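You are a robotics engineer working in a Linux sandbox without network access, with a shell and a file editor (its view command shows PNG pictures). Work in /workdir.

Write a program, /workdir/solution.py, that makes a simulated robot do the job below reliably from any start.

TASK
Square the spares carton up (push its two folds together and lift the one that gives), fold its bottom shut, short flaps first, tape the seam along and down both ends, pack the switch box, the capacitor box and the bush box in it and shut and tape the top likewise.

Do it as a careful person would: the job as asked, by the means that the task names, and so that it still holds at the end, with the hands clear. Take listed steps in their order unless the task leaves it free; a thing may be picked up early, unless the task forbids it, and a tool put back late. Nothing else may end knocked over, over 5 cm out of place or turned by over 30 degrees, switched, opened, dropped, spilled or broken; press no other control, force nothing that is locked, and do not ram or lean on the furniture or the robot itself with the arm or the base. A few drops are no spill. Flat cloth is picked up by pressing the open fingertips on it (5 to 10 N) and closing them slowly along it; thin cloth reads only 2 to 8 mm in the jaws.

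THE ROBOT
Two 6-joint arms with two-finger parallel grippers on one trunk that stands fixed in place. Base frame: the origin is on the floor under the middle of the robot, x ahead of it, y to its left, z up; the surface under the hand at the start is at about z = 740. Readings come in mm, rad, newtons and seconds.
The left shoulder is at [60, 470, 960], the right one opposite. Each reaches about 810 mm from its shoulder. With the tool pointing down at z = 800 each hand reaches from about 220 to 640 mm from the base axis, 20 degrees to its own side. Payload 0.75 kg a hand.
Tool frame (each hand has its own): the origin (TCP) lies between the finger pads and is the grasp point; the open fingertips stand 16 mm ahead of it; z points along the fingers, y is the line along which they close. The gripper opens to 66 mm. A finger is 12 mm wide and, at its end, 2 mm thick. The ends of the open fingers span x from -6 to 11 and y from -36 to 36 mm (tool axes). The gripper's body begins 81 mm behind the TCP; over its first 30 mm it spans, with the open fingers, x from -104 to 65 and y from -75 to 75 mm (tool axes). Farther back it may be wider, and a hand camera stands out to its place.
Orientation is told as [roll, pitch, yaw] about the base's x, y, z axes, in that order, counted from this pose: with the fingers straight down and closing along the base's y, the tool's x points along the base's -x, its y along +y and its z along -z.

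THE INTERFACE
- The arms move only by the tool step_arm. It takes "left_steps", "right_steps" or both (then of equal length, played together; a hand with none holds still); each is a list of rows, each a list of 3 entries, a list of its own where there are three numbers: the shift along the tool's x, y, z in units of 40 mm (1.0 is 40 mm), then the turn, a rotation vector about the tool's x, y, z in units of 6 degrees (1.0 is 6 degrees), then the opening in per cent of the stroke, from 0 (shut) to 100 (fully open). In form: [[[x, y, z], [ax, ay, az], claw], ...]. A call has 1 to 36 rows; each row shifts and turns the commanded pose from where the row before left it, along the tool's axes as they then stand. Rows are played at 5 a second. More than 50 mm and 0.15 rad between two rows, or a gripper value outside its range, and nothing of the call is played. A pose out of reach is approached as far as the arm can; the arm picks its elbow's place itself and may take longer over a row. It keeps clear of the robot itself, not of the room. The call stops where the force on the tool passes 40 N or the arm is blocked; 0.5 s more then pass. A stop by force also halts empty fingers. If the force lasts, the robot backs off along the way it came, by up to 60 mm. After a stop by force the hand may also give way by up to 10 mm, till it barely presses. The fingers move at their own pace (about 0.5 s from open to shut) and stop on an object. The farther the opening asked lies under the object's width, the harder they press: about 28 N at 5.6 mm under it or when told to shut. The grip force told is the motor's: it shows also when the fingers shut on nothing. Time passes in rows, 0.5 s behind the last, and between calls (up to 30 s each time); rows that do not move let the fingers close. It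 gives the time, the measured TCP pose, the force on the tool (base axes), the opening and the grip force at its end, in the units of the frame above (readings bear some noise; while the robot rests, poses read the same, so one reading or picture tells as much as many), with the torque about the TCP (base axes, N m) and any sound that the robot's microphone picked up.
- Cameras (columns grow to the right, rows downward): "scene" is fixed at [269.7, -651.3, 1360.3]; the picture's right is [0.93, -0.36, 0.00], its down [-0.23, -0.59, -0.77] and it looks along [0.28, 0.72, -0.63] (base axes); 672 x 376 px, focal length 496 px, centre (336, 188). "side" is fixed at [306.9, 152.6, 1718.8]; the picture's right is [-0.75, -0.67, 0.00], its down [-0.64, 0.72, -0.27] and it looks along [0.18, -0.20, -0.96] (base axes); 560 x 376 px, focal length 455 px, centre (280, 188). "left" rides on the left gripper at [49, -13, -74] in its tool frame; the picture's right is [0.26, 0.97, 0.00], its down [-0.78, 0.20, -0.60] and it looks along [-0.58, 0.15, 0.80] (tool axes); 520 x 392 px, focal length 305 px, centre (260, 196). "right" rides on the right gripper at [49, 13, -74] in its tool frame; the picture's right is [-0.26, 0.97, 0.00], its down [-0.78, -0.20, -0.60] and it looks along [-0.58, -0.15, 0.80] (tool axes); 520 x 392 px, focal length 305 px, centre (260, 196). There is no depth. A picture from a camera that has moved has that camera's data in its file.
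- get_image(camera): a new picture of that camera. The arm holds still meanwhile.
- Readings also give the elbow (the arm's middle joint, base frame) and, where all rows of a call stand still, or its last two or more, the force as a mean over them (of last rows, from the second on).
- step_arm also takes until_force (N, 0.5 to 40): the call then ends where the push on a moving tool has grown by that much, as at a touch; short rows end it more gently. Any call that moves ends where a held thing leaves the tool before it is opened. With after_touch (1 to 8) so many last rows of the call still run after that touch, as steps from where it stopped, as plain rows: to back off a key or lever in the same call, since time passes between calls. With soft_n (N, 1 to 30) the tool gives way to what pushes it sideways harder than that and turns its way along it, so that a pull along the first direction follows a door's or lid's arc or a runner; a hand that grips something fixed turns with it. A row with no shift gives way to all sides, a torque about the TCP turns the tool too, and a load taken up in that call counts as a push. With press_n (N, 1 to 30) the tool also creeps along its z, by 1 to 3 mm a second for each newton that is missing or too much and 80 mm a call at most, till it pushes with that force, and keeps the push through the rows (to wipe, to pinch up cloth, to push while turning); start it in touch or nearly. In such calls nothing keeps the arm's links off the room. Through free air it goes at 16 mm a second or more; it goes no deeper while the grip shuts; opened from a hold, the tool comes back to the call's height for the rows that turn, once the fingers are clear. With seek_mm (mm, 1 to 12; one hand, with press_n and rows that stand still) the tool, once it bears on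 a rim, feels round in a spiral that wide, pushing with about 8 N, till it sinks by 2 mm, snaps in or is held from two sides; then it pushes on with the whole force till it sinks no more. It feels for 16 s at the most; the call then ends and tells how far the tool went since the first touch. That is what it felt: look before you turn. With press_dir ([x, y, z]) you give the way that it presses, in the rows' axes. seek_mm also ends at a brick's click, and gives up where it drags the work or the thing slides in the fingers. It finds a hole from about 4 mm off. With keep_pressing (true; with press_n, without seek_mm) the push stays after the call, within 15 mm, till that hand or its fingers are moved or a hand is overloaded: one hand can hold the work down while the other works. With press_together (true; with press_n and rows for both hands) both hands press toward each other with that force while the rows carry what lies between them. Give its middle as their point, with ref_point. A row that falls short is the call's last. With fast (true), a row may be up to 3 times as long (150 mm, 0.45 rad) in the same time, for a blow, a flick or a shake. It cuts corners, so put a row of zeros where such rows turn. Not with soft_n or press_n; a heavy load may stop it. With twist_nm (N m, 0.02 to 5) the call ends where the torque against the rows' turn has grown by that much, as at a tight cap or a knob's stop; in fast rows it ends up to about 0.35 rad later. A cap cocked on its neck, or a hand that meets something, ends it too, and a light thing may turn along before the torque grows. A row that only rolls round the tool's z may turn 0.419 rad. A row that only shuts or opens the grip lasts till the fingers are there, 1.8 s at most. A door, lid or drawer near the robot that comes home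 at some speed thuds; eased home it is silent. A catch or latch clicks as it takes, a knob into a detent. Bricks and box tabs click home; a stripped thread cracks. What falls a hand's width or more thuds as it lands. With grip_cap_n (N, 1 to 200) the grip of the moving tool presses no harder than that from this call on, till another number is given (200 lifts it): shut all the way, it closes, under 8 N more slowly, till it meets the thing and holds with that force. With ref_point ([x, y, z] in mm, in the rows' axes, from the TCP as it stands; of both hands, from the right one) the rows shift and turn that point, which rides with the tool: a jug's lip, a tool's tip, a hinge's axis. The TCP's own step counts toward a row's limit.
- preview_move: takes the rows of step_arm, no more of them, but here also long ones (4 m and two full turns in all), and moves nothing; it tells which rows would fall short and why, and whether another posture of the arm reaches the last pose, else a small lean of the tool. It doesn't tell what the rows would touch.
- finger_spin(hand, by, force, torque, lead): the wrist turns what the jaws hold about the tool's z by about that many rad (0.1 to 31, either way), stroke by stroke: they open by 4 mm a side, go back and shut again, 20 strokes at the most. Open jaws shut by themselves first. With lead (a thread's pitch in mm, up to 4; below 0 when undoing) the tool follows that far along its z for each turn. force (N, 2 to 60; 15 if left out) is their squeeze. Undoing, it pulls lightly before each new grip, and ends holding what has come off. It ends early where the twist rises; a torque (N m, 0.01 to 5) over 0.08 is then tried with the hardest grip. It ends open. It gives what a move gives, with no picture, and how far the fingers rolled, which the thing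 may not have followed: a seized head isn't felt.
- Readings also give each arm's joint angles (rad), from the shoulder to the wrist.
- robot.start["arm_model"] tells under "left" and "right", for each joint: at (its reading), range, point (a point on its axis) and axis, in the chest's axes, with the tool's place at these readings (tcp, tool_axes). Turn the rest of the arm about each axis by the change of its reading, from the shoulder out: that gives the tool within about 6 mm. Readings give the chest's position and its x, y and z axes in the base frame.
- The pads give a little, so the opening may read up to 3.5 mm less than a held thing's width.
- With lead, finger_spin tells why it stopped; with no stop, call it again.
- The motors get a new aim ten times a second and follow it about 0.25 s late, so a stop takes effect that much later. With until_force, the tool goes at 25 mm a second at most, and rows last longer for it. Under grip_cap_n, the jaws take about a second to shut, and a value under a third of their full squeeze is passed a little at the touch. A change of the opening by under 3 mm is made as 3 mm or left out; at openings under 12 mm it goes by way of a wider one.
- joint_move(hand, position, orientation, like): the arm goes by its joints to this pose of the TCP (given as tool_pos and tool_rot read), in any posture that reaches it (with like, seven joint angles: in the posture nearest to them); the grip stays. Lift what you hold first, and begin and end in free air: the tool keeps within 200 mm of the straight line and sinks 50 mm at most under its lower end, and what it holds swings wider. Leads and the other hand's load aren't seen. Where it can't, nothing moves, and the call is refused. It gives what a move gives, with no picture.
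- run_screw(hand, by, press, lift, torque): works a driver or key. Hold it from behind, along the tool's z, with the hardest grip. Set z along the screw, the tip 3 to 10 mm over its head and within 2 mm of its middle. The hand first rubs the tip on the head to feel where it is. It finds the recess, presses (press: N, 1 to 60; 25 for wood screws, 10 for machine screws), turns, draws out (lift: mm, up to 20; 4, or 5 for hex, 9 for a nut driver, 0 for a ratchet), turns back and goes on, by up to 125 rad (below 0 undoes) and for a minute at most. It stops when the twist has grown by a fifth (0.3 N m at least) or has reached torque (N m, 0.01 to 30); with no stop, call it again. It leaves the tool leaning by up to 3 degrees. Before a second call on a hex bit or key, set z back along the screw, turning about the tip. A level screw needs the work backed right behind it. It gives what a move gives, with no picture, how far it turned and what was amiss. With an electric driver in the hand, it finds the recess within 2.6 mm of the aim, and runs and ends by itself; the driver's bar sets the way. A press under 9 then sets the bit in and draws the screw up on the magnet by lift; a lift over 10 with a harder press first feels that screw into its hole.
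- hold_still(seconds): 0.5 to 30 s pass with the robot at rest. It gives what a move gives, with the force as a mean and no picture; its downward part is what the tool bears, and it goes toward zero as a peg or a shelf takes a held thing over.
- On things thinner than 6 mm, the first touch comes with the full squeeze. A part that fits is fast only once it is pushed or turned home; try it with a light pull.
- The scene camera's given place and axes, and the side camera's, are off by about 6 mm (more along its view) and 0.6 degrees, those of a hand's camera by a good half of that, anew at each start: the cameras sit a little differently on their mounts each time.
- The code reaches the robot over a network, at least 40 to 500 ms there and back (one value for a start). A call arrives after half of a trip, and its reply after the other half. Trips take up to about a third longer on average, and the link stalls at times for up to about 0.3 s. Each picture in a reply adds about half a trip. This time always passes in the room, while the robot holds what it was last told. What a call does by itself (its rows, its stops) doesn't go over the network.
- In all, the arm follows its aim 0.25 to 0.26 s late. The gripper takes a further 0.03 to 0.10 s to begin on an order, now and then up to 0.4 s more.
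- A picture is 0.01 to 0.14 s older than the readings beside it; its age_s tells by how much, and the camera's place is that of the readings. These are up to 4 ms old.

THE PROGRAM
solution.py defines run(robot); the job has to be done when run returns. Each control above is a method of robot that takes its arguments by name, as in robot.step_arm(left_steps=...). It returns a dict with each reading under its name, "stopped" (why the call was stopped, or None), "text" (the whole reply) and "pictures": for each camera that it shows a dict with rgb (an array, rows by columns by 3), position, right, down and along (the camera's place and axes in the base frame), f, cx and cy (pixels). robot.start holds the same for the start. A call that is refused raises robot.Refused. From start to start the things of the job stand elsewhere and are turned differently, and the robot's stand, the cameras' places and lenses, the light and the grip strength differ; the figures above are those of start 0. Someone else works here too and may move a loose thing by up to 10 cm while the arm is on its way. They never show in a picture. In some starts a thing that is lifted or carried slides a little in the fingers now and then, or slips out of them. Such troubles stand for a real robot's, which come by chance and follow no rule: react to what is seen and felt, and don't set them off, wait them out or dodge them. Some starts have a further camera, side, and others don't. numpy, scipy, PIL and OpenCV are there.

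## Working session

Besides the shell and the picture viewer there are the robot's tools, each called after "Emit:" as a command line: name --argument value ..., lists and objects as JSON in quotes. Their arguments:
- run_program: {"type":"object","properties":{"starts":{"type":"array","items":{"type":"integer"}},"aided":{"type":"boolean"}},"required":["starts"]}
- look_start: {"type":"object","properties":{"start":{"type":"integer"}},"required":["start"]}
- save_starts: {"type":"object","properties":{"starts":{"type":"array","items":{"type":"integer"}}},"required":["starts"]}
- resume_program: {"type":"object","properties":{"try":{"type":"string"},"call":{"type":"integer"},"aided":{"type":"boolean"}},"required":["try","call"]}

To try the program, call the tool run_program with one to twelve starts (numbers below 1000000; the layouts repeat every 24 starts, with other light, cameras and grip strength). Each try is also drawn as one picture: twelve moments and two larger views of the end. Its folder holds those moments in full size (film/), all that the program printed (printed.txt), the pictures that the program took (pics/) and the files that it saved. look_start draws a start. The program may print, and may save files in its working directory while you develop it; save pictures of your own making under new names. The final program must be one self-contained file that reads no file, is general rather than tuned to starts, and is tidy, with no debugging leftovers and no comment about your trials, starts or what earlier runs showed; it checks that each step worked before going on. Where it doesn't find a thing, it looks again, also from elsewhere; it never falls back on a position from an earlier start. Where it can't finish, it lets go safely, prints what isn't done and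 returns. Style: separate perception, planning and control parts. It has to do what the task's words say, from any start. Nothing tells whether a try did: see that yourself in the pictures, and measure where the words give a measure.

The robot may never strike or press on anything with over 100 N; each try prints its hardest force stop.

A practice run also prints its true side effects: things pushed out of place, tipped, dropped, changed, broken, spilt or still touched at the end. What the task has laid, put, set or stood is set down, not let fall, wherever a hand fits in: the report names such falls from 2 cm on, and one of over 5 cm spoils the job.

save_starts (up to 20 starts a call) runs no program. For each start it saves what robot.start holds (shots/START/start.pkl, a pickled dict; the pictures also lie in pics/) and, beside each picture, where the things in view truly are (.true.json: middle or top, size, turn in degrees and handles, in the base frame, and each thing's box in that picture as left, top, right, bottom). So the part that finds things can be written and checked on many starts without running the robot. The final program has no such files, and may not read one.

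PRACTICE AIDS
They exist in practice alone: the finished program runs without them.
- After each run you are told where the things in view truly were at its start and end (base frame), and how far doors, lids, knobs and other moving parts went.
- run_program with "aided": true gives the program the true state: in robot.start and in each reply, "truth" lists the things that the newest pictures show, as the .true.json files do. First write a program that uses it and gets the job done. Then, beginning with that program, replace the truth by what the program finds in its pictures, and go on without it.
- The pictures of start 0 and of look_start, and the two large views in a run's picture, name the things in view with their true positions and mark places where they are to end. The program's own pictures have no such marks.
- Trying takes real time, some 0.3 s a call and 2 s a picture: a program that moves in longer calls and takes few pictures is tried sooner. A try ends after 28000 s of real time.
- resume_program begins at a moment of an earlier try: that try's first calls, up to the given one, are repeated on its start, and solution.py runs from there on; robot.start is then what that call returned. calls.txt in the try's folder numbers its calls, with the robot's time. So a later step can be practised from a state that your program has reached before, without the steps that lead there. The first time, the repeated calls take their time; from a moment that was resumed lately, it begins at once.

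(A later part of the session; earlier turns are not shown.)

```bash
cd /workdir; cat src/p3_views.py src/p4_flat.py src/p5_carton.py src/p6_things.py src/p7_eyes.py
```

```text
# ---------------------------------------------------------------------------
# Perception: pictures, and where the cameras and the arms truly are.
# ---------------------------------------------------------------------------

TABLE = 740.0


class View:
    """One picture. `place` and `axes` (right, down, along) follow the calibration."""

    def __init__(self, camera, picture, hand=None):
        self.camera, self.rgb = camera, np.ascontiguousarray(picture["rgb"], np.uint8)
        self.f, self.centre = picture["f"], vec(picture["cx"], picture["cy"]) - 0.5
        self.place = vec(*picture["position"])
        self.axes = Rotation.from_matrix(np.transpose([picture[k] for k in ("right", "down", "along")])).as_matrix()
        self.arm = hand and hand.arm
        self.joints = hand and hand.read_joints
        p, R = self.arm.pose(self.joints) if hand else (np.zeros(3), np.eye(3))
        self.mounted = R.T @ (self.place - p), R.T @ self.axes

    def correct(self, errors):
        """Errors: shift and turn of the camera on its mount, then the offsets of its arm's joints."""
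        p, R = self.arm.pose(self.joints + errors[6:]) if self.arm else (np.zeros(3), np.eye(3))
        self.place = p + R @ (self.mounted[0] + errors[:3])
        self.axes = R @ from_rotvec(errors[3:6]) @ self.mounted[1]
        return self

    def project(self, points):
        local = (points - self.place) @ self.axes
        return self.centre + self.f * local[..., :2] / np.maximum(local[..., 2:], 1)

    def rays(self, pixels):
        flat = (pixels - self.centre) / self.f
        return flat @ self.axes[:, :2].T + self.axes[:, 2]

    def on_level(self, pixels, z):
        rays = self.rays(pixels)
        return self.place + rays * (z - self.place[2]) / rays[..., 2:]

    def homography(self, origin, across, down):
        """From the pixels of a map, which lies at `origin` with these steps, to the picture's."""
        K = np.array([[self.f, 0, self.centre[0]], [0, self.f, self.centre[1]], [0, 0, 1]])
        return K @ self.axes.T @ np.column_stack([across, down, origin - self.place])

    def mapped(self, image, origin, across, down, size):
        """An image of this view as it lies on a plane, and where the plane is in the picture."""
        H = self.homography(origin, across, down)
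        flags = cv2.INTER_LINEAR | cv2.WARP_INVERSE_MAP
        ahead = H[2, 0] * np.arange(size[0]) + H[2, 1] * np.arange(size[1])[:, None] + H[2, 2] > 0
        seen = cv2.warpPerspective((~self.robot).astype(np.uint8) * 255, H, size, flags=flags) == 255
        return cv2.warpPerspective(image, H, size, flags=flags), seen & ahead

    @cached_property
    def robot(self):
        """Where the picture shows large dark grey parts."""
        smooth = cv2.GaussianBlur(self.rgb, (0, 0), 1).astype(float)
        top, low = smooth.max(axis=2), smooth.min(axis=2)
        dark = ((top - low < 0.27 * top + 4) & (top < 110) | (top < 32)).astype(np.uint8)
        size = 9 if self.arm else 5
        return cv2.dilate(cv2.morphologyEx(dark, cv2.MORPH_OPEN, np.ones((size, size))), np.ones((7, 7))) > 0


def table_features(view):
    """Features of the picture as laid on the table: places there, turns, descriptors and pixels."""
    origin, across, down = vec(720, 420, TABLE + 5), -Y / 1.2, -X / 1.2
    grey, seen = view.mapped(cv2.cvtColor(view.rgb, cv2.COLOR_RGB2GRAY), origin, across, down, (1010, 580))
    mask = cv2.erode(seen.astype(np.uint8), np.ones((7, 7)))
    points, descriptors = cv2.SIFT_create(contrastThreshold=0.008).detectAndCompute(grey, mask)
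    if len(points) < 2:
        return None
    best = np.argsort([-point.response for point in points])[:1500]
    places = np.array([points[i].pt for i in best]) - 0.25
    pixels = cv2.perspectiveTransform(places[None], view.homography(origin, across, down))[0]
    return places, np.array([points[i].angle for i in best]), descriptors[best], pixels


def matched_pixels(a, b):
    """The pixels at which two pictures show the same spots of the table top."""
    pairs = np.array([(first.queryIdx, first.trainIdx) for first, second in cv2.BFMatcher().knnMatch(a[2], b[2], k=2)
                      if first.distance < 0.78 * second.distance], int).reshape(-1, 2)
    i, j = pairs.T
    near = (np.linalg.norm(a[0][i] - b[0][j], axis=1) < 150) & (np.abs(wrap(a[1][i] - b[1][j])) < 25)
    i, j = i[near], j[near]
    agree = cv2.findHomography(a[0][i], b[0][j], cv2.RANSAC, 5.0)[1] if len(i) >= 12 else None
    if agree is None or agree.sum() < 10:
        return None
    return a[3][i[agree[:, 0] > 0]], b[3][j[agree[:, 0] > 0]]


class Calibration:
    """Joint offsets and camera mounts, from spots of the table top that several pictures show."""

    FIXED_SPREAD = vec(6, 6, 6, 0.01, 0.01, 0.01)
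    HAND_SPREAD = vec(4.5, 2.5, 4.5, 0.004, 0.004, 0.004, 0.01, 0.009, 0.005, 0.04, 0.025, 0.03)

    def __init__(self, views):
        self.views = views
        spreads = {view.camera: self.HAND_SPREAD if view.arm else self.FIXED_SPREAD for view in views}
        ends = np.cumsum([len(spread) for spread in spreads.values()])
        self.slices = {name: slice(end - len(spreads[name]), end) for name, end in zip(spreads, ends)}
        self.spread = np.concatenate(list(spreads.values()))
        self.values = np.zeros(len(self.spread))
        features = [table_features(view) for view in views]
        self.pairs = [(views[i], views[j], *pixels) for i in range(len(views)) for j in range(i)
                      if features[i] and features[j] and (pixels := matched_pixels(features[i], features[j]))]

    def errors(self, camera):
        return (self.values * self.spread)[self.slices[camera]]

    def misses(self, values, level):
        """For each match, in pixels: how far the rays miss each other, and their meeting its expected level."""
        self.values = values
        for view in self.views:
            view.correct(self.errors(view.camera))
        out = []
        for a, b, pixels_a, pixels_b in self.pairs:
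            on_a, on_b = a.on_level(pixels_a, TABLE), b.on_level(pixels_b, TABLE)
            height, doubt = level(on_a)
            slope_a, slope_b = ((on - view.place)[:, :2] / (TABLE - view.place[2]) for on, view in ((on_a, a), (on_b, b)))
            parallax = slope_a - slope_b
            miss = (on_a - on_b)[:, :2] + parallax * height[:, None]
            size = np.linalg.norm(parallax, axis=1) + 1e-6
            grain = np.hypot(*(np.linalg.norm(on - view.place, axis=1) / view.f for on, view in ((on_a, a), (on_b, b))))
            out.append(np.column_stack([(miss[:, 0] * parallax[:, 1] - miss[:, 1] * parallax[:, 0]) / size / grain,
                                        (miss * parallax).sum(axis=1) / size / np.hypot(grain, size * doubt / 0.3)]))
        return np.vstack(out)

    def solve(self, level, scales):
        """`level` gives the expected height over the table at given places, and its doubt."""
        share = np.concatenate([np.full(len(pair[2]), 1 / max(len(pair[2]), 25)) for pair in self.pairs])
        for scale in scales:
            values = self.values
            miss = self.misses(values, level)
            J = np.array([(self.misses(values + 0.01 * step, level) - miss).ravel() / 0.01
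                          for step in np.eye(len(values))])
            weight = np.repeat(share / (1 + (miss ** 2).sum(axis=1) / scale ** 2), 2) / (0.4 * scale) ** 2
            self.values = values - np.linalg.solve((J * weight) @ J.T + np.eye(len(values)),
                                                   (J * weight) @ miss.ravel() + values)
        return np.median(np.linalg.norm(self.misses(self.values, level), axis=1))


def any_level(places):
    return np.full(len(places), 5.0), np.full(len(places), 6.0)
def darkness(view):
    """How much darker than their brown surroundings the pixels are: print and slots."""
    smooth = cv2.GaussianBlur(view.rgb, (0, 0), 0.7)
    ground = cv2.morphologyEx(smooth, cv2.MORPH_CLOSE, np.ones((15, 15))).astype(np.float32) + 1
    brown = (ground[..., 2] < 0.8 * ground[..., 0]) & (ground[..., 1] > 0.6 * ground[..., 0])
    return np.clip(1 - smooth[..., 0] / ground[..., 0], 0, 0.5) * brown


class FlatCarton:
    """The flat carton: its middle and its yaw, which is 0 when the folds lie left and right."""

    HALF_LENGTH, HALF_WIDTH, FACE = 185.0, 123.0, TABLE + 10.5
    MARKS = [((48, 123), (32.5, 37.5), 1.0), ((-123, -48), (32.5, 37.5), 1.0),
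             ((-5.5, 27.5), (-148, -2), 0.65), ((-25.5, -17), (-138, -11), 0.3)]

    def __init__(self, x, y, yaw, likeness=1.0):
        self.middle, self.yaw, self.likeness = vec(x, y, TABLE), yaw, likeness

    def level(self, places):
        """Expected height over the table at these places, and its doubt."""
        local = np.abs((places - self.middle) @ turn(Z, self.yaw))[:, :2]
        outside = (local - (self.HALF_WIDTH, self.HALF_LENGTH)).max(axis=1)
        return np.where(outside < 5, 9.0, 0.0), np.select([outside < -12, outside < 20], [3, 10], 0.2)

    @classmethod
    def find(cls, views):
        maps = [view.mapped(darkness(view), vec(150, -400, cls.FACE), X, Y, (600, 750)) for view in views]
        count = np.sum([seen for _, seen in maps], axis=0)
        dark = (np.sum([image * seen for image, seen in maps], axis=0) / np.maximum(count, 1)).astype(np.float32)
        rough = cls.match(dark, (300, 375), np.arange(-60, 61, 3.0), 3, 165)
        return cls.match(dark, rough.middle[:2] - (150, -400), rough.yaw + np.arange(-3, 3.1, 0.3), 1, 8)

    @classmethod
    def match(cls, dark, around, yaws, step, reach):
        """Slides the marks over the map of darkness, within `reach` mm of a place."""
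        marks = np.zeros((360, 240), np.float32)
        across, along = np.meshgrid(np.arange(240) - 119.5, np.arange(360) - 179.5)
        for (x0, x1), (y0, y1), shade in cls.MARKS:
            marks[(across > x0) & (across < x1) & (along > y0) & (along < y1)] = shade
        marks, dark = (cv2.GaussianBlur(image, (0, 0), step + 0.5) for image in (marks, dark))
        marks = cv2.resize(marks, None, fx=1 / step, fy=1 / step, interpolation=cv2.INTER_AREA)
        margin, best = reach // step, cls(0, 0, 0, -1)
        size = np.array(marks.shape[::-1]) + 2 * margin
        for yaw in yaws:
            A = turn(Z, yaw)[:2, :2] * step
            window = cv2.warpAffine(dark, np.column_stack([A, around - A @ (size - 1) / 2]), size.tolist(),
                                    flags=cv2.INTER_LINEAR | cv2.WARP_INVERSE_MAP)
            _, likeness, _, at = cv2.minMaxLoc(cv2.matchTemplate(window, marks, cv2.TM_CCOEFF_NORMED))
            if likeness > best.likeness:
                best = cls(*(around + A @ (np.array(at) - margin) + (150, -400)), yaw, likeness)
        return best
Panel = namedtuple("Panel", "name corner across out")


class Carton:
    """The opened carton, lying with its working end toward the robot or standing with that end up.

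    u runs along the seam, to the left at yaw 0, and v across it, away from the robot. `shear` is the angle between
    long and short walls. `flaps` are the working end's (left, right, far, near), 0 straight and 90 shut.
    `closed` tells that the other end is shut.
    """

    HALF_LONG, HALF_SHORT, HALF_HEIGHT = 111.5, 76.5, 48.0
    SHORT_FLAP, LONG_FLAP, SHORT_DROP = 75.0, 75.0, 4.0

    def __init__(self, x, y, yaw, lying, closed, shear=90.0, flaps=(0, 0, 0, 0), likeness=1.0):
        self.x, self.y, self.yaw, self.lying, self.closed = x, y, yaw, lying, closed
        self.shear, self.flaps, self.likeness = shear, tuple(flaps), likeness
        self.place = vec(x, y, TABLE)
        self.u, self.v = vec(-sin(yaw), cos(yaw), 0), vec(cos(yaw), sin(yaw), 0)
        self.end, upright = (-self.v, Z) if lying else (Z, self.v)
        self.across = upright * sin(shear) - self.u * cos(shear)
        if lying:
            self.centre = self.place + 2 * Z + self.HALF_SHORT * self.across
        else:
            self.centre = self.place + self.standing_height(closed) * Z
        self.top = self.centre + self.HALF_HEIGHT * self.end

    @classmethod
    def standing_height(cls, closed):
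        return cls.HALF_HEIGHT + (2 if closed else cls.LONG_FLAP + 0.5)

    def but(self, **changes):
        names = ("x", "y", "yaw", "lying", "closed", "shear", "flaps", "likeness")
        return Carton(**{name: getattr(self, name) for name in names} | changes)

    def panels(self):
        """Walls and flaps, each with a corner and its two sides from there."""
        long, short = self.HALF_LONG * self.u, self.HALF_SHORT * self.across
        panels = []
        for i, (offset, half) in enumerate(((long, short), (-long, short), (short, long), (-short, long))):
            middle, inward = self.centre + offset, unit(np.cross(half, self.end))
            inward *= -np.sign(inward @ offset)
            drop, length = (self.SHORT_DROP, self.SHORT_FLAP) if i < 2 else (0, self.LONG_FLAP)
            rise, inset = (self.HALF_HEIGHT - drop) * self.end, half - 4 * unit(half)
            panels.append(Panel(("wall", i), middle - half - rise, 2 * half, 2 * rise))
            for name, sense, angle in (("flap", 1, self.flaps[i]), ("foot", -1, 90 * self.closed)):
                panels.append(Panel((name, i), middle - inset + sense * rise, 2 * inset,
                                    length * (sense * cos(angle) * self.end + sin(angle) * inward)))
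        return panels

    def blocks(self):
        return [Block(corner + (across + out) / 2, axes(np.cross(across, out), x=across),
                      vec(np.linalg.norm(across) / 2, np.linalg.norm(out) / 2, 1.5))
                for _, corner, across, out in self.panels()]
Kind = namedtuple("Kind", "name size hues")
BOXES = (Kind("switch box", (80, 46, 36), (50, 90)), Kind("capacitor box", (70, 42, 34), (100, 120)),
         Kind("bush box", (60, 40, 30), (19, 30)))


class Box:
    """A small box that stands upright: the middle of its top, and the bearing of its long side."""

    def __init__(self, kind, top, yaw, likeness=1.0):
        self.kind, self.top, self.yaw, self.likeness = kind, top, yaw, likeness

    def block(self):
        return Block(self.top - self.kind.size[2] / 2 * Z, turn(Z, self.yaw), vec(*self.kind.size) / 2 + 5)


class Gun:
    """The tape gun. Its origin is the roller's middle; x runs from the handle to it, z along it, y to the blade."""

    ROLL, GRIP, MASS_CENTRE = vec(-105, 60, 0), vec(-187, 33.5, -8), vec(-115, 40, 0)
    LYING_HEIGHT, WEIGHT, GIVE = TABLE + 29, 3.8, 0.0053
    BALLS = ((ROLL, 60), (vec(-20, 10, 0), 38), (vec(-60, 15, 0), 35), (vec(-235, 33, 0), 24), (vec(-280, 33, 0), 24))

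    def __init__(self, origin, frame, likeness=1.0):
        self.origin, self.frame, self.likeness = origin, frame, likeness

    def at(self, points):
        return self.origin + points @ self.frame.T

    def moved(self, p, R):
        """This gun, given in the axes of a hand that is at this pose, in the base's."""
        return Gun(p + R @ self.origin, R @ self.frame, self.likeness)

    def within(self, p, R):
        """This gun in the axes of a hand that is at this pose."""
        return Gun(R.T @ (self.origin - p), R.T @ self.frame, self.likeness)

    def pried(self, push, sense=1):
        """The gun as it yields in the jaws to its weight and the roller's push; with sense -1, before it does."""
        grip, axis = self.at(self.GRIP), self.frame[:, 2]
        torque = np.cross(push, self.origin - grip) + np.cross(self.WEIGHT * Z, self.at(self.MASS_CENTRE) - grip)
        R = turn(axis, sense * self.GIVE * (torque @ axis))
        return Gun(grip + R @ (self.origin - grip), R @ self.frame, self.likeness)

    def block(self):
        return Block(self.at(vec(-141, 50.5, 0)), self.frame, vec(154, 63, 29))

    def load(self):
        return Load([(*self.at(centre), radius) for centre, radius in self.BALLS], self.WEIGHT,
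                    self.at(self.MASS_CENTRE), self.origin)
class Eyes:
    """Takes pictures from suitable places and keeps the calibration."""

    SURVEY = [(0.60, 0.71, 0.85, 0.70, 1.77, 0.62), (0.26, 0.34, 2.01, 1.62, 0.77, 1.71),
              (0.26, -0.04, 2.34, 1.09, 1.19, -0.36), (1.49, 0.11, 2.09, -0.96, 1.25, -0.25),
              (1.33, 0.10, 2.39, -2.22, 0.59, -1.78), (0.64, 0.72, 0.79, -0.06, 1.46, -2.56),
              (0.60, 0.74, 0.97, 0.12, 1.49, -1.69)]

    def __init__(self, control, pictures):
        self.control, self.calibration = control, None
        self.fixed = {name: vec(*picture["position"]) for name, picture in pictures.items() if name not in control.hands}

    def view(self, camera):
        view = View(camera, self.control.picture(camera), self.control.hands.get(camera))
        return view.correct(self.calibration.errors(camera)) if self.calibration else view

    def views(self, hands=("left", "right")):
        return [self.view(camera) for camera in (*self.fixed, *hands)]

    def viewpoint(self, hand, target, choice=0):
        """A pose from which the hand sees the target, with its arm little in the fixed cameras' way."""
        spots = target + [(x, y, 0) for x in (-90, 0, 90) for y in (-130, 0, 130)]
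        options = []
        for bearing in (0, 30, 55, -25):
            for lean, distance in ((0, 330), (15, 380), (28, 430)):
                R = turn(Z, hand.side * bearing) @ leaning(hand.side, lean)
                p = target - R @ (CAMERA_PLACE * (1, hand.side, 1) + distance * CAMERA_AIM * (1, hand.side, 1))
                q = hand.arm.postures(p, R)[0]
                centres, radii = hand.balls(q)
                if hand.arm.room(q) < 0.1 or min((distance_to(block, centres) - radii).min()
                                                 for block in self.control.obstacles()) < 20:
                    continue
                cost = 0.001 * abs(bearing - 20) + 0.004 * lean
                for name, place in self.fixed.items():
                    rays = (spots - place) / np.linalg.norm(spots - place, axis=1)[:, None]
                    apart = np.linalg.norm(np.cross(rays[:, None], centres - place), axis=2) - radii
                    cost += (1 if name == "scene" else 0.4) * (apart.min(axis=1) < 15).mean()
                options.append((cost, Goal(p, R, FULL_GAP)))
        options.sort(key=lambda option: option[0])
        return options[min(choice, len(options) - 1)][1]

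    def look_at(self, target, choice=0):
        self.control.swing({name: self.viewpoint(hand, target, choice) for name, hand in self.control.hands.items()})
        return self.views()

    def survey(self):
        """Calibrates arms and cameras on the table top, and finds the flat carton on it."""
        views = []
        for joints in self.SURVEY:
            self.control.swing({name: Goal(*hand.arm.pose(vec(*joints)), FULL_GAP)
                                for name, hand in self.control.hands.items()}, rest=3)
            views += [self.view(name) for name in self.control.hands]
        views += self.look_at(vec(430, -40, TABLE))
        calibration = Calibration(views)
        calibration.solve(any_level, (20, 8, 3, 1.5, 1, 0.7))
        miss = calibration.solve(FlatCarton.find(views).level, (1.5, 1, 0.7, 0.7))
        self.calibration = calibration
        for name, hand in self.control.hands.items():
            hand.calibrate(calibration.errors(name)[6:])
        return views, miss
```

```bash
cd /workdir; cat src/p8_plans.py
```

```text
# ---------------------------------------------------------------------------
# Planning: the goals of the hands for each piece of work.
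# ---------------------------------------------------------------------------

FLAT_PLACE, OPENING_PLACE = vec(400, -32, TABLE), vec(453, -90, TABLE)
FOLDING_POSE, TAPING_POSE, TIPPING_POSE = (365, -15, 13), (386, -108, 55), (415, -25, 0)
LYING_PLACE = vec(460, -25, TABLE)


def both(goal_of_side):
    return {name: goal_of_side(side) for name, side in SIDES}


def path(*steps):
    return {name: [step[name] for step in steps] for name in steps[0]}


def edgewise(side, lean):
    """Fingers down and one behind the other along y, the hand leaning to its own side."""
    return axes(vec(0, -side * sin(lean), -cos(lean)), x=-X)


def attitude(carton, lean_u, lean_v, camera):
    """Fingers down, the hand leaning toward u and v, with its camera at that angle from u toward v."""
    return axes(-Z - carton.u * tan(lean_u) - carton.v * tan(lean_v),
                x=carton.u * cos(camera) + carton.v * sin(camera))


def on_flat(flat, share, height, force=0):
    """Both hands on the flat carton, that share of the way to its working place."""
    A, middle = turn(Z, flat.yaw * (1 - share)), flat.middle + (FLAT_PLACE - flat.middle) * share
    return both(lambda side: at_tip(middle + A @ vec(0, side * 125, height), A @ leaning(side, 4),
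                                    FULL_GAP, -force * Z))


def at_folds(left, right, force, leans, down=3):
    """The fingertips at the two folds, pushing them together; the left ones also bear on the table."""
    push = force * unit(left - right)
    return {"left": at_tip(left, leaning(1, leans[0]), FULL_GAP, -push * (1, 1, 0) - down * Z),
            "right": at_tip(right, leaning(-1, leans[1]), 44, push)}


def over_corner(carton, shear, forward=0, down=0, off=0, up=0):
    """The open right jaws astride the lying carton's upper right corner, as it is at that shear."""
    lean = np.interp(shear, (60, 100, 120), (20, 9, 0))
    corner = carton.place - (110 + 150 * cos(shear)) * carton.u + (6 + 150 * sin(shear)) * Z
    middle = corner + (67 - off - 34 * cos(lean)) * carton.u + (3 + up - 34 * sin(lean)) * Z
    return at_tip(middle, turn(Z, carton.yaw) @ edgewise(-1, lean), FULL_GAP, forward * carton.u - down * Z)


def at_left_fold(carton, off=0, up=0, force=0, lean=50):
    """The shut left fingers as a stop for the lying carton's lower left corner."""
    return at_tip(carton.place + (113 + off) * carton.u + (3 + up) * Z, turn(Z, carton.yaw) @ edgewise(1, lean),
                  0, -force * (Z + carton.u))


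def by_short_flaps(centre, yaw, tip, gap, back=0, force=0):
    """Both hands at the short flaps of a carton that is tipped up from lying by that angle."""
    A = turn(Z, yaw) @ turn(Y, tip)
    R = axes(A @ vec(cos(12), 0, -sin(12)), y=A[:, 1])
    return both(lambda side: Goal(centre + A @ vec(-90, side * Carton.HALF_LONG, 30) - back * R[:, 2], R,
                                  gap, force * Z))


def by_end_walls(centre, yaw, tip, force=0, off=0):
    """The fingertips square on the end walls of a carton that is tipped over from standing by that angle."""
    A = turn(Z, yaw) @ turn(Y, tip)
    spot, u = centre + A @ vec(-45, 0, 14), A[:, 1]
    return both(lambda side: at_tip(spot + side * u * (113 + off), axes(-side * u, x=A @ turn(Y, -65) @ -Z), 26,
                                    -side * u * force + 0.6 * Z * (force > 0)))


def at_end_edges(carton, force=0, off=0, up=0):
    """The open jaws astride the standing carton's two end edges, the outer pads pressing on them."""
    def goal(side):
        R, out = turn(Z, carton.yaw) @ edgewise(side, 27), side * carton.u
        pad = carton.top + (113 + off) * out + (up - 3) * Z
        return at_tip(pad + 15 * R[:, 2] + 33 * (Z * sin(27) - out * cos(27)), R, FULL_GAP, -force * out)

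    return both(goal)


def on_flap(carton, long, side, angle, radius, along, force, off, R):
    """Shut fingers at a flap: a force above 0 folds it in, one below 0 out."""
    out, hinge_axis = (side * carton.v, carton.u) if long else (side * carton.u, carton.v)
    hinge = carton.top + (out * Carton.HALF_SHORT if long else out * Carton.HALF_LONG - Carton.SHORT_DROP * Z)
    inward = -out * cos(angle) - Z * sin(angle)
    spot = hinge + radius * (Z * cos(angle) - out * sin(angle)) + along * hinge_axis - off * inward
    return at_tip(spot, R, 0, force * inward)


def spreading(carton, long):
    """From above the open end, down between two facing flaps and out over the walls."""
    leans, along = ({1: 32, -1: -30}, 12) if long else ({1: 20, -1: -15}, 0)
    return [both(lambda side: on_flap(carton, long, side, angle, radius, side * along, force, -3,
                                      attitude(carton, leans[side], 0, 90 + 90 * side)))
            for angle, radius, force in ((14, 110, 0), (22, 58, 0), (0, 56, -1), (-30, 56, -3),
                                         (-60, 56, -5), (-96, 56, -7))]


def behind_flap(start):
    """Angle, radius and force on the way from above to the back of a flap that stands at this angle."""
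    return [(0.5 * start - 13, 125, 0), (start - 14, 94, 0), (start - 19, 69, 0), (start / 2 - 8, 60, 1)]


def folding_shorts(carton):
    """Both short flaps in, and as far past shut as they go, so that they spring back to nearly shut."""
    def goal(side, angle, radius, force):
        R = axes(-Z - side * carton.u * tan(15) + carton.v * tan(20), x=-side * carton.u * cos(50) - carton.v * sin(50))
        return on_flap(carton, False, side, angle, radius, 28, force, 4, R)

    stations = behind_flap(min(*carton.flaps[:2], 0)) + [
        (0, 54, 3), (30, 52, 5), (60, 52, 6), (90, 52, 6), (105, 52, 6), (120, 52, 7), (135, 52, 8), (138, 52, 9)]
    return [both(lambda side: goal(side, *station)) for station in stations]


def folding_longs(carton):
    """Both long flaps in, over the edges of the short ones, and down."""
    def goal(side, out, angle, radius, force):
        R = attitude(carton, 40, out - 6, 180) if side > 0 else attitude(carton, -30, -out, 0)
        return on_flap(carton, True, side, angle, radius, side * np.clip(angle - 45, 0, 30) * 0.6, force, 2, R)

    start = min(*carton.flaps[2:], 0)
    stations = behind_flap(start) + [(0, 62, 3), (14, 62, 6), (24, 62, 8), (32, 62, 9), (40, 62, 9),
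                                     (48, 62, 7), (60, 60, 7), (75, 56, 7), (92, 50, 9)]
    return [both(lambda side: goal(side, -start * np.interp(i, (2, 4), (0.3, 0)), *station))
            for i, station in enumerate(stations)]


def on_long_flaps(carton, along, height, force=0):
    """The open left hand across the seam, a finger on each long flap."""
    return at_tip(carton.top + along * carton.u + height * Z, attitude(carton, 35, 0, 0), FULL_GAP, -force * Z)


def beside_seam(carton, out, height, force=0):
    """Both left fingertips on the far flap, out of the tape gun's way."""
    return at_tip(carton.top + 22 * carton.u + (54 + out) * carton.v + height * Z, attitude(carton, 28, 40, -122), 40,
                  force * (0.15 * carton.v + 0.1 * carton.u - Z))


def gun_in_hand(slope):
    """The gun in the axes of a hand that grips its handle with the fingers at that slope to it."""
    return Gun(np.zeros(3), np.eye(3)).within(Gun.GRIP, axes(vec(cos(slope), 0, -sin(slope)), y=-Y))


def holding(held, gun, gap=0, push=np.zeros(3)):
    """The hand's goal that brings the held gun to the given place."""
    R = gun.frame @ held.frame.T
    return Goal(gun.origin - R @ held.origin, R, gap, push)


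def over_handle(gun, roll, up, pitch, gap, back=0):
    """The hand above its grip on the lying gun, rolled about the handle and pitched toward the roller's end."""
    p, R = holding(gun_in_hand(56), gun)[:2]
    R = turn(gun.frame[:, 0], roll) @ turn(gun.frame[:, 1], -pitch) @ R
    return Goal(p + (up + 0.25 * abs(roll)) * Z - back * gun.frame[:, 0], R, gap)


def handle_roll(hand, gun):
    """The least roll about the handle that leaves the wrist room while the gun is taken or laid down."""
    def merit(roll):
        goals = [over_handle(gun, roll, up, pitch, 0, back) for up, pitch, back in ((0, 0, 0), (45, 14, 25), (95, 26, 30))]
        return min(hand.posture(goals)[0], 0.12) - 0.002 * abs(roll)

    return max((0, -5, 5, -10, 10), key=merit)


def rolling(carton, held, along, height, lean, forward=0, up=0):
    """The roller on the seam's line, with the handle leaning ahead by that angle."""
    x, y = -carton.u * sin(lean) - Z * cos(lean), -carton.u * cos(lean) + Z * sin(lean)
    gun = Gun(carton.top + along * carton.u + height * Z, np.column_stack([x, y, np.cross(x, y)]))
    push = forward * carton.u + up * Z
    return holding(held, gun.pried(push, -1), 0, push)


def above_box(box, height, gap):
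    R = axes(-Z, x=turn(Z, wrap(box.yaw + 115, 180) - 115) @ X)
    return Goal(box.top + (height - 3) * Z, R, gap)


def in_carton(carton, kind, height, gap=None):
    """The left hand with a box at its place in the carton, leaning away from the end wall."""
    along, roll = ((0, 4), (56, -10), (-54, 14))[BOXES.index(kind)]
    p = carton.place + along * carton.u - 14 * carton.v + (6 + kind.size[2] + height) * Z
    return Goal(p + carton.u * roll * max(height - 30, 0) / 70, axes(-Z - carton.u * tan(roll), x=-carton.v), gap)
```

```bash
cd /workdir; cat src/p9_job.py
```

```text
# ---------------------------------------------------------------------------
# The job: each step looks, acts, and looks again to see that it worked.
# ---------------------------------------------------------------------------

class Job:
    ROOM = [block_between((245, -900, 700), (1000, 900, TABLE)), block_between((-400, -900, 700), (160, 900, 835)),
            block_between((615, -250, 700), (1000, 200, 1005))]

    def __init__(self, robot):
        self.control = Control(robot)
        self.control.obstacles = self.obstacles
        self.eyes = Eyes(self.control, robot.start["pictures"])
        self.move, self.swing = self.control.move, self.control.swing
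        self.flat = self.carton = self.gun = self.held = None
        self.boxes = {}

    def obstacles(self):
        things = list(self.boxes.values()) + ([self.gun] if self.gun and not self.held else [])
        return self.ROOM + [thing.block() for thing in things] + (self.carton.blocks() if self.carton else [])

    # Squaring up

    def drag_flat(self):
        self.swing(path(on_flat(self.flat, 0, 70), on_flat(self.flat, 0, 12), on_flat(self.flat, 1, 12)))
        self.move(on_flat(self.flat, 0, 40))
        self.confirm_flat()
        self.move(on_flat(self.flat, 0, 32))
        self.move(on_flat(self.flat, 0, 12, 9), 6, rest=2)
        self.move(path(*[on_flat(self.flat, share, 12, 9) for share in np.linspace(0, 1, 5)]), 10)
        self.move(on_flat(self.flat, 1, 60))

    def open_flat(self):
        """Pushes the folds together, lifts the right one, and follows it up as the carton gives."""
        def folds(left, right, rise, *rest):
            return at_folds(self.flat.middle + left * along + Z, self.flat.middle - right * along + rise * Z, *rest)

        def opened(shear, force=3):
            share = np.interp(shear, (45, 85), (0, 1))
            left = (1 - share) * (self.flat.middle + 185 * along) + share * (OPENING_PLACE + 113 * Y) + 8 * Z
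            right = left + vec(0, -229 - 150 * cos(shear), 150 * sin(shear) - 16)
            return at_folds(left, right, force, np.interp(shear, (45, 85), (28, 36)) * vec(1, 0) + (0, -8), 0)

        along = turn(Z, self.flat.yaw) @ Y
        high = {name: goal._replace(p=goal.p + 60 * Z) for name, goal in folds(198, 198, 2, 0, (16, 12), 0).items()}
        self.swing(path(high, opened(88)))
        self.confirm_flat()
        along = turn(Z, self.flat.yaw) @ Y
        self.move(folds(197, 197, 2, 0, (16, 12)), 10)
        self.move(path(folds(186, 186, 2, 2, (18, 14)), folds(187, 187, 2, 9, (18, 14))), 3, rest=2)
        self.move(path(folds(187, 185, 38, 10, (22, 11)), folds(187, 185, 38, 12, (29, 5))), 5, 3)
        if self.span() < 364:
            raise Mishap("the fingers lost the folds")
        self.move(folds(187, 185, 38, 21, (29, 5)), 6, 3, rest=4)
        for force, *leans in ((19, 30, 3), (22, 30, 3), (22, 30, -4), (23, 34, -10), (23, 34, 8), (23, 25, 0)):
            self.move(folds(187, 179, 72, force, leans), 7, 3, rest=2)
            if self.span() < 365:
                break
        else:
            self.move(path(folds(187, 185, 38, 9, (22, 11)), folds(187, 187, 3, 8, (18, 14))), 5, 3)
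            raise Mishap("the folds did not give")
        self.move(path(*[opened(shear) for shear in (45, 60, 75, 90)]), 10, 4)
        self.control.wait(3)
        left = opened(90, 0)["left"]
        rights = [at_tip(OPENING_PLACE + vec(0, -116 - 150 * cos(shear), 150 * sin(shear) - 8), leaning(-1, -4))
                  for shear in (70, 50, 36)]
        self.move({"right": rights + [rights[-1]._replace(p=rights[-1].p + vec(0, -15, 15)),
                                      rights[-1]._replace(p=rights[-1].p + vec(0, 0, 100))],
                   "left": [left] * 3 + [left._replace(p=left.p + vec(0, 25, 20)),
                                         left._replace(p=left.p + vec(0, 35, 90))]}, 15)

    def span(self):
        return np.linalg.norm(self.control.left.tip - self.control.right.tip)

    def crease_walls(self):
        """Folds the walls as far past square as they go, from where they spring back to square."""
        def corner(*how):
            return {"right": over_corner(self.carton, *how)}

        start = self.carton.shear
        self.swing({"right": [over_corner(self.carton, start, off=15, up=55), over_corner(self.carton, 136)],
                    "left": [at_left_fold(self.carton, 35, 50), at_left_fold(self.carton)]})
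        self.confirm_carton()
        self.move({"right": over_corner(self.carton, start, off=15, up=2),
                   "left": at_left_fold(self.carton, 12, 0, 1)}, 10)
        self.move(corner(start, 3) | {"left": at_left_fold(self.carton, 0, 0, 2)}, 6)
        self.move(path(*[corner(*how) for how in ((45, 4, 1), (58, 4, 1), (70, 5, 2), (85, 6, 4), (95, 6, 8),
                                                  (102, 4, 17)) if how[0] > start]), 8, rest=2)
        self.move({"left": [at_left_fold(self.carton, 35, 35), at_left_fold(self.carton, 140, 150, 0, 30)]})
        self.move(path(corner(110, 3, 17), corner(120, 2, 16), corner(130, 1, 16), corner(137, 1, 16)), 8)
        self.control.wait(4)
        self.move(path(corner(120, 0, 4), corner(100, 0, 2), corner(90, 0, 0, 15), corner(90, 0, 0, 15, 70)), 10)

    # Turning the carton

    def stand_up(self):
        """Pinches both short flaps of the lying carton and sets it on its other end."""
        def tipped(share):
            centre = carton.centre + (goal.centre - carton.centre) * share
            centre[2] = TABLE + 22 + max(78 * cos(90 * share) + height * sin(90 * share), 93 + (height - 78) * share)
            return by_short_flaps(centre, carton.yaw + (goal.yaw - carton.yaw) * share, 90 * share, 0, force=0.6)

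        def lying(gap, back=0, up=0):
            return by_short_flaps(carton.centre + up * Z, carton.yaw, 0, gap, back)

        def standing(gap, up=0):
            return by_short_flaps(goal.centre + up * Z, goal.yaw, 90, gap)

        carton = self.carton
        goal, height = Carton(*FOLDING_POSE, False, carton.closed), Carton.standing_height(carton.closed)
        arc = [tipped(share) for share in np.linspace(0, 1, 7)]
        self.swing(path(lying(50, 65, 90), lying(50, 65), lying(50), *arc, standing(0)))
        self.move(lying(50, 65))
        self.confirm_carton()
        self.move(lying(50), 15)
        self.move(lying(0), rest=3)
        self.move(path(*arc), 20, 5)
        self.move(standing(0, -2), 7)
        self.move(standing(40), rest=2)
        self.move(standing(40, 68))

    def lay_down(self):
        """Takes the standing carton between the fingertips and lays it over with its upper end away."""
        def tipped(share):
            centre = carton.centre + (end - carton.centre) * share
            centre[2] = TABLE + 22 + max(123 * cos(90 * share) + 78 * sin(90 * share), 125 - 38 * share)
            return by_end_walls(centre, carton.yaw * (1 - share), 90 * share, 11)

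        def standing(force, off=0, up=0):
            return by_end_walls(carton.centre + up * Z, carton.yaw, 0, force, off)

        def lying(force, off=0, up=0, back=0):
            return by_end_walls(end + up * Z - back * X, 0, 90, force, off)

        carton, end = self.carton, LYING_PLACE + 78.5 * Z
        arc = [tipped(share) for share in np.linspace(0, 1, 7)]
        self.swing(path(standing(0, 40, 25), standing(0), *arc, lying(0), lying(0, 40, 70)))
        self.confirm_carton()
        self.move(standing(0, 15))
        self.move(path(standing(1), standing(11)), 6, rest=2)
        self.move(arc[0], 10)
        self.move(path(*arc[1:], lying(11, 0, 10)), 15)
        self.move(lying(11, 0, -2), 5)
        self.move(path(lying(0, 15), lying(0, 40, 70), lying(0, 30, 150, 40)), 12)

    def slide(self, pose):
        start = self.carton
        stations = [start.but(x=x, y=y, yaw=yaw) for x, y, yaw in np.linspace((start.x, start.y, start.yaw), pose, 7)]
        carrying = [at_end_edges(station, 7) for station in stations]
        self.swing(path(at_end_edges(start, 0, 14, 52), *carrying, at_end_edges(stations[-1], 0, 14, 50)))
        self.confirm_carton()
        self.move(at_end_edges(start, 0, 13), 15)
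        self.move(path(at_end_edges(start, 1), carrying[0]), 5)
        self.move(path(*carrying[1:]), 10, 4)
        self.move(path(at_end_edges(stations[-1], 0, 12), at_end_edges(stations[-1], 0, 14, 50)), 12)

    # Flaps

    def spread(self, long):
        goals = spreading(self.carton, long)
        self.swing(path(*goals))
        self.confirm_carton()
        self.move(goals[1])
        self.move(path(*goals[2:]), 10)
        self.control.wait(3)
        self.control.lift(100)

    def fold_shorts(self):
        goals = folding_shorts(self.carton)
        self.swing(path(*goals))
        self.confirm_carton()
        self.move(goals[1])
        self.move(path(*goals[2:]), 10)
        self.control.wait(8)
        self.move(path(*[{name: Goal(goal.p, goal.R) for name, goal in goals[i].items()} for i in (-3, -5, -6)]), 15)
        self.control.lift(70)

    def fold_longs(self):
        """The long flaps catch on the short ones at first, and work past them under a steady push."""
        def lag(goal):
            left, right = self.control.left.p - goal["left"].p, self.control.right.p - goal["right"].p
            return (left - right) @ self.carton.v

        goals = folding_longs(self.carton)
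        self.swing(path(*goals))
        self.confirm_carton()
        self.move(goals[1])
        self.move(path(*goals[2:6]), 10)
        for goal in goals[6:9]:
            self.move(goal, 5)
            for _ in range(5):
                if lag(goal) > 18:
                    self.control.wait(3)
        if lag(goals[8]) > 30:
            raise Mishap("the long flaps are caught on the short ones")
        self.move(path(*goals[9:]), 8)
        self.control.wait(8)
        self.control.lift(90)

    # Tape

    def take_gun(self):
        """Grips the handle lightly and raises it until it rests against the hand, then grips hard."""
        def hand(*how):
            return {"right": over_handle(self.gun, roll, *how)}

        roll = handle_roll(self.control.right, self.gun)
        self.swing(path(hand(45, 10, 50), hand(0, 0, 50), hand(45, 14, 0, 25), hand(95, 26, 0, 30)))
        self.confirm_gun()
        self.move(hand(0, 0, 50), 10)
        self.move(hand(0, 0, 0), rest=5, grip_cap_n=10)
        self.hold(gun_in_hand(50))
        self.move(path(hand(25, 6, 0, 8), hand(45, 14, 0, 25)), 8, rest=2)
        self.move(hand(45, 14, 0, 25), rest=2, grip_cap_n=200)
        self.hold(gun_in_hand(42))
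        self.move(hand(95, 26, 0, 30), 14)

    def hold(self, held):
        self.held, self.control.right.load = held, held.load() if held else Load()

    def return_gun(self):
        def hand(up, pitch, gap):
            return {"right": over_handle(self.gun, roll, up, pitch, gap)}

        roll = handle_roll(self.control.right, self.gun)
        self.swing(path(hand(95, 26, 0), hand(0, 0, 0)), 25, 5)
        self.move(hand(35, 12, 0), 20)
        self.move(path(hand(17, 6, 0), hand(0, 0, 0)), 7)
        self.hold(None)
        self.move(hand(0, 0, 50), rest=2)
        self.move(hand(50, 10, 50))

    def lay_tape(self):
        """One strip: up the right end wall, along the seam, down the left end wall, and cut off."""
        def roll(*stations, step=6):
            goals = [rolling(self.carton, self.held, *station) for station in stations]
            self.move({"right": [goal._replace(p=goal.p + trim) for goal in goals]}, step, 4)
            miss = self.held.moved(*goals[-1][:2]).origin - self.held.moved(right.p, right.R).origin
            trim[:] += 0.7 * (self.carton.v * (miss @ self.carton.v) if trim.any() else miss)
            self.rolled()

        def left(place, *stations, step=20):
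            self.move({"left": [place(self.carton, *station) for station in stations]}, step)

        right, trim = self.control.right, np.zeros(3)
        self.swing({"left": [on_long_flaps(self.carton, 70, 85), on_long_flaps(self.carton, 70, 0)]})
        self.confirm_carton()
        left(on_long_flaps, (70, 42), (70, 15, 8), (70, 2, 14), step=8)
        self.carton = self.carton.but(flaps=(90,) * 4)
        self.swing({"right": [rolling(self.carton, self.held, *station) for station in (
            (-180, 20, 0), (-125, -55, -8), (-125, 14, 0), (20, 14, 20), (125, 12, 55), (125, -60, 62),
            (132, -60, 33))]}, 25, 5)
        roll((-160, -56, 0), step=18)
        self.confirm_grip()
        roll((-130, -56, 0), (-125, -56, 0, 5))
        roll((-125, -20, 0, 5, 1))
        roll((-125, 2, 0, 5, 1), (-125, 12, 0, 3, 1), (-122, 22, 0), (-102, 22, 0))
        roll((-101, 13.5, 0, 1, -6))
        roll((-70, 13.5, 0, 1, -6), (-30, 13.5, 3, 1, -6), (0, 13.5, 5, 1, -6), step=9)
        left(on_long_flaps, (70, 5), (110, 60), (170, 80), step=15)
        self.swing({"left": [beside_seam(self.carton, 100, 55), beside_seam(self.carton, 0, 1)]})
        roll((40, 13.5, 22, 1, -6), (80, 13.5, 42, 1, -6), step=10)
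        left(beside_seam, (50, 45), (0, 20), (0, 2, 12))
        roll((116, 13.5, 54, 1, -6))
        roll((119, 16, 55), (142, 12, 55), (142, -4, 55))
        roll((129, -4, 55), (125, -4, 55, -4.5))
        roll((125, -48, 55, -4.5, -1))
        roll((128, -44, 33, -4.5))
        roll((130, -40, 24, -4.5))
        roll((155, -44, 28), (165, 50, 25), (120, 130, 15), step=15)
        left(beside_seam, (0, 30), (100, 70))
        roll((0, 110, 0), step=25)

    # Packing

    def pack(self, kind):
        def placing(*how):
            return {"left": in_carton(self.carton, kind, *how)}

        def picking(height, gap):
            return {"left": above_box(self.boxes[kind], height, gap)}

        self.swing(path(picking(130, FULL_GAP), picking(0, FULL_GAP), picking(170, FULL_GAP), placing(175), placing(0)))
        self.move(picking(45, FULL_GAP))
        self.confirm_box(kind)
        self.move(path(picking(30, FULL_GAP), picking(0, FULL_GAP)), 10)
        self.move(picking(0, kind.size[1] - 8), rest=3)
        self.move(path(picking(170, None), placing(175), placing(30)))
        self.move(placing(0), 8)
        self.move(placing(0, kind.size[1] + 7), rest=2)
        self.move(placing(170))
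        del self.boxes[kind]
```

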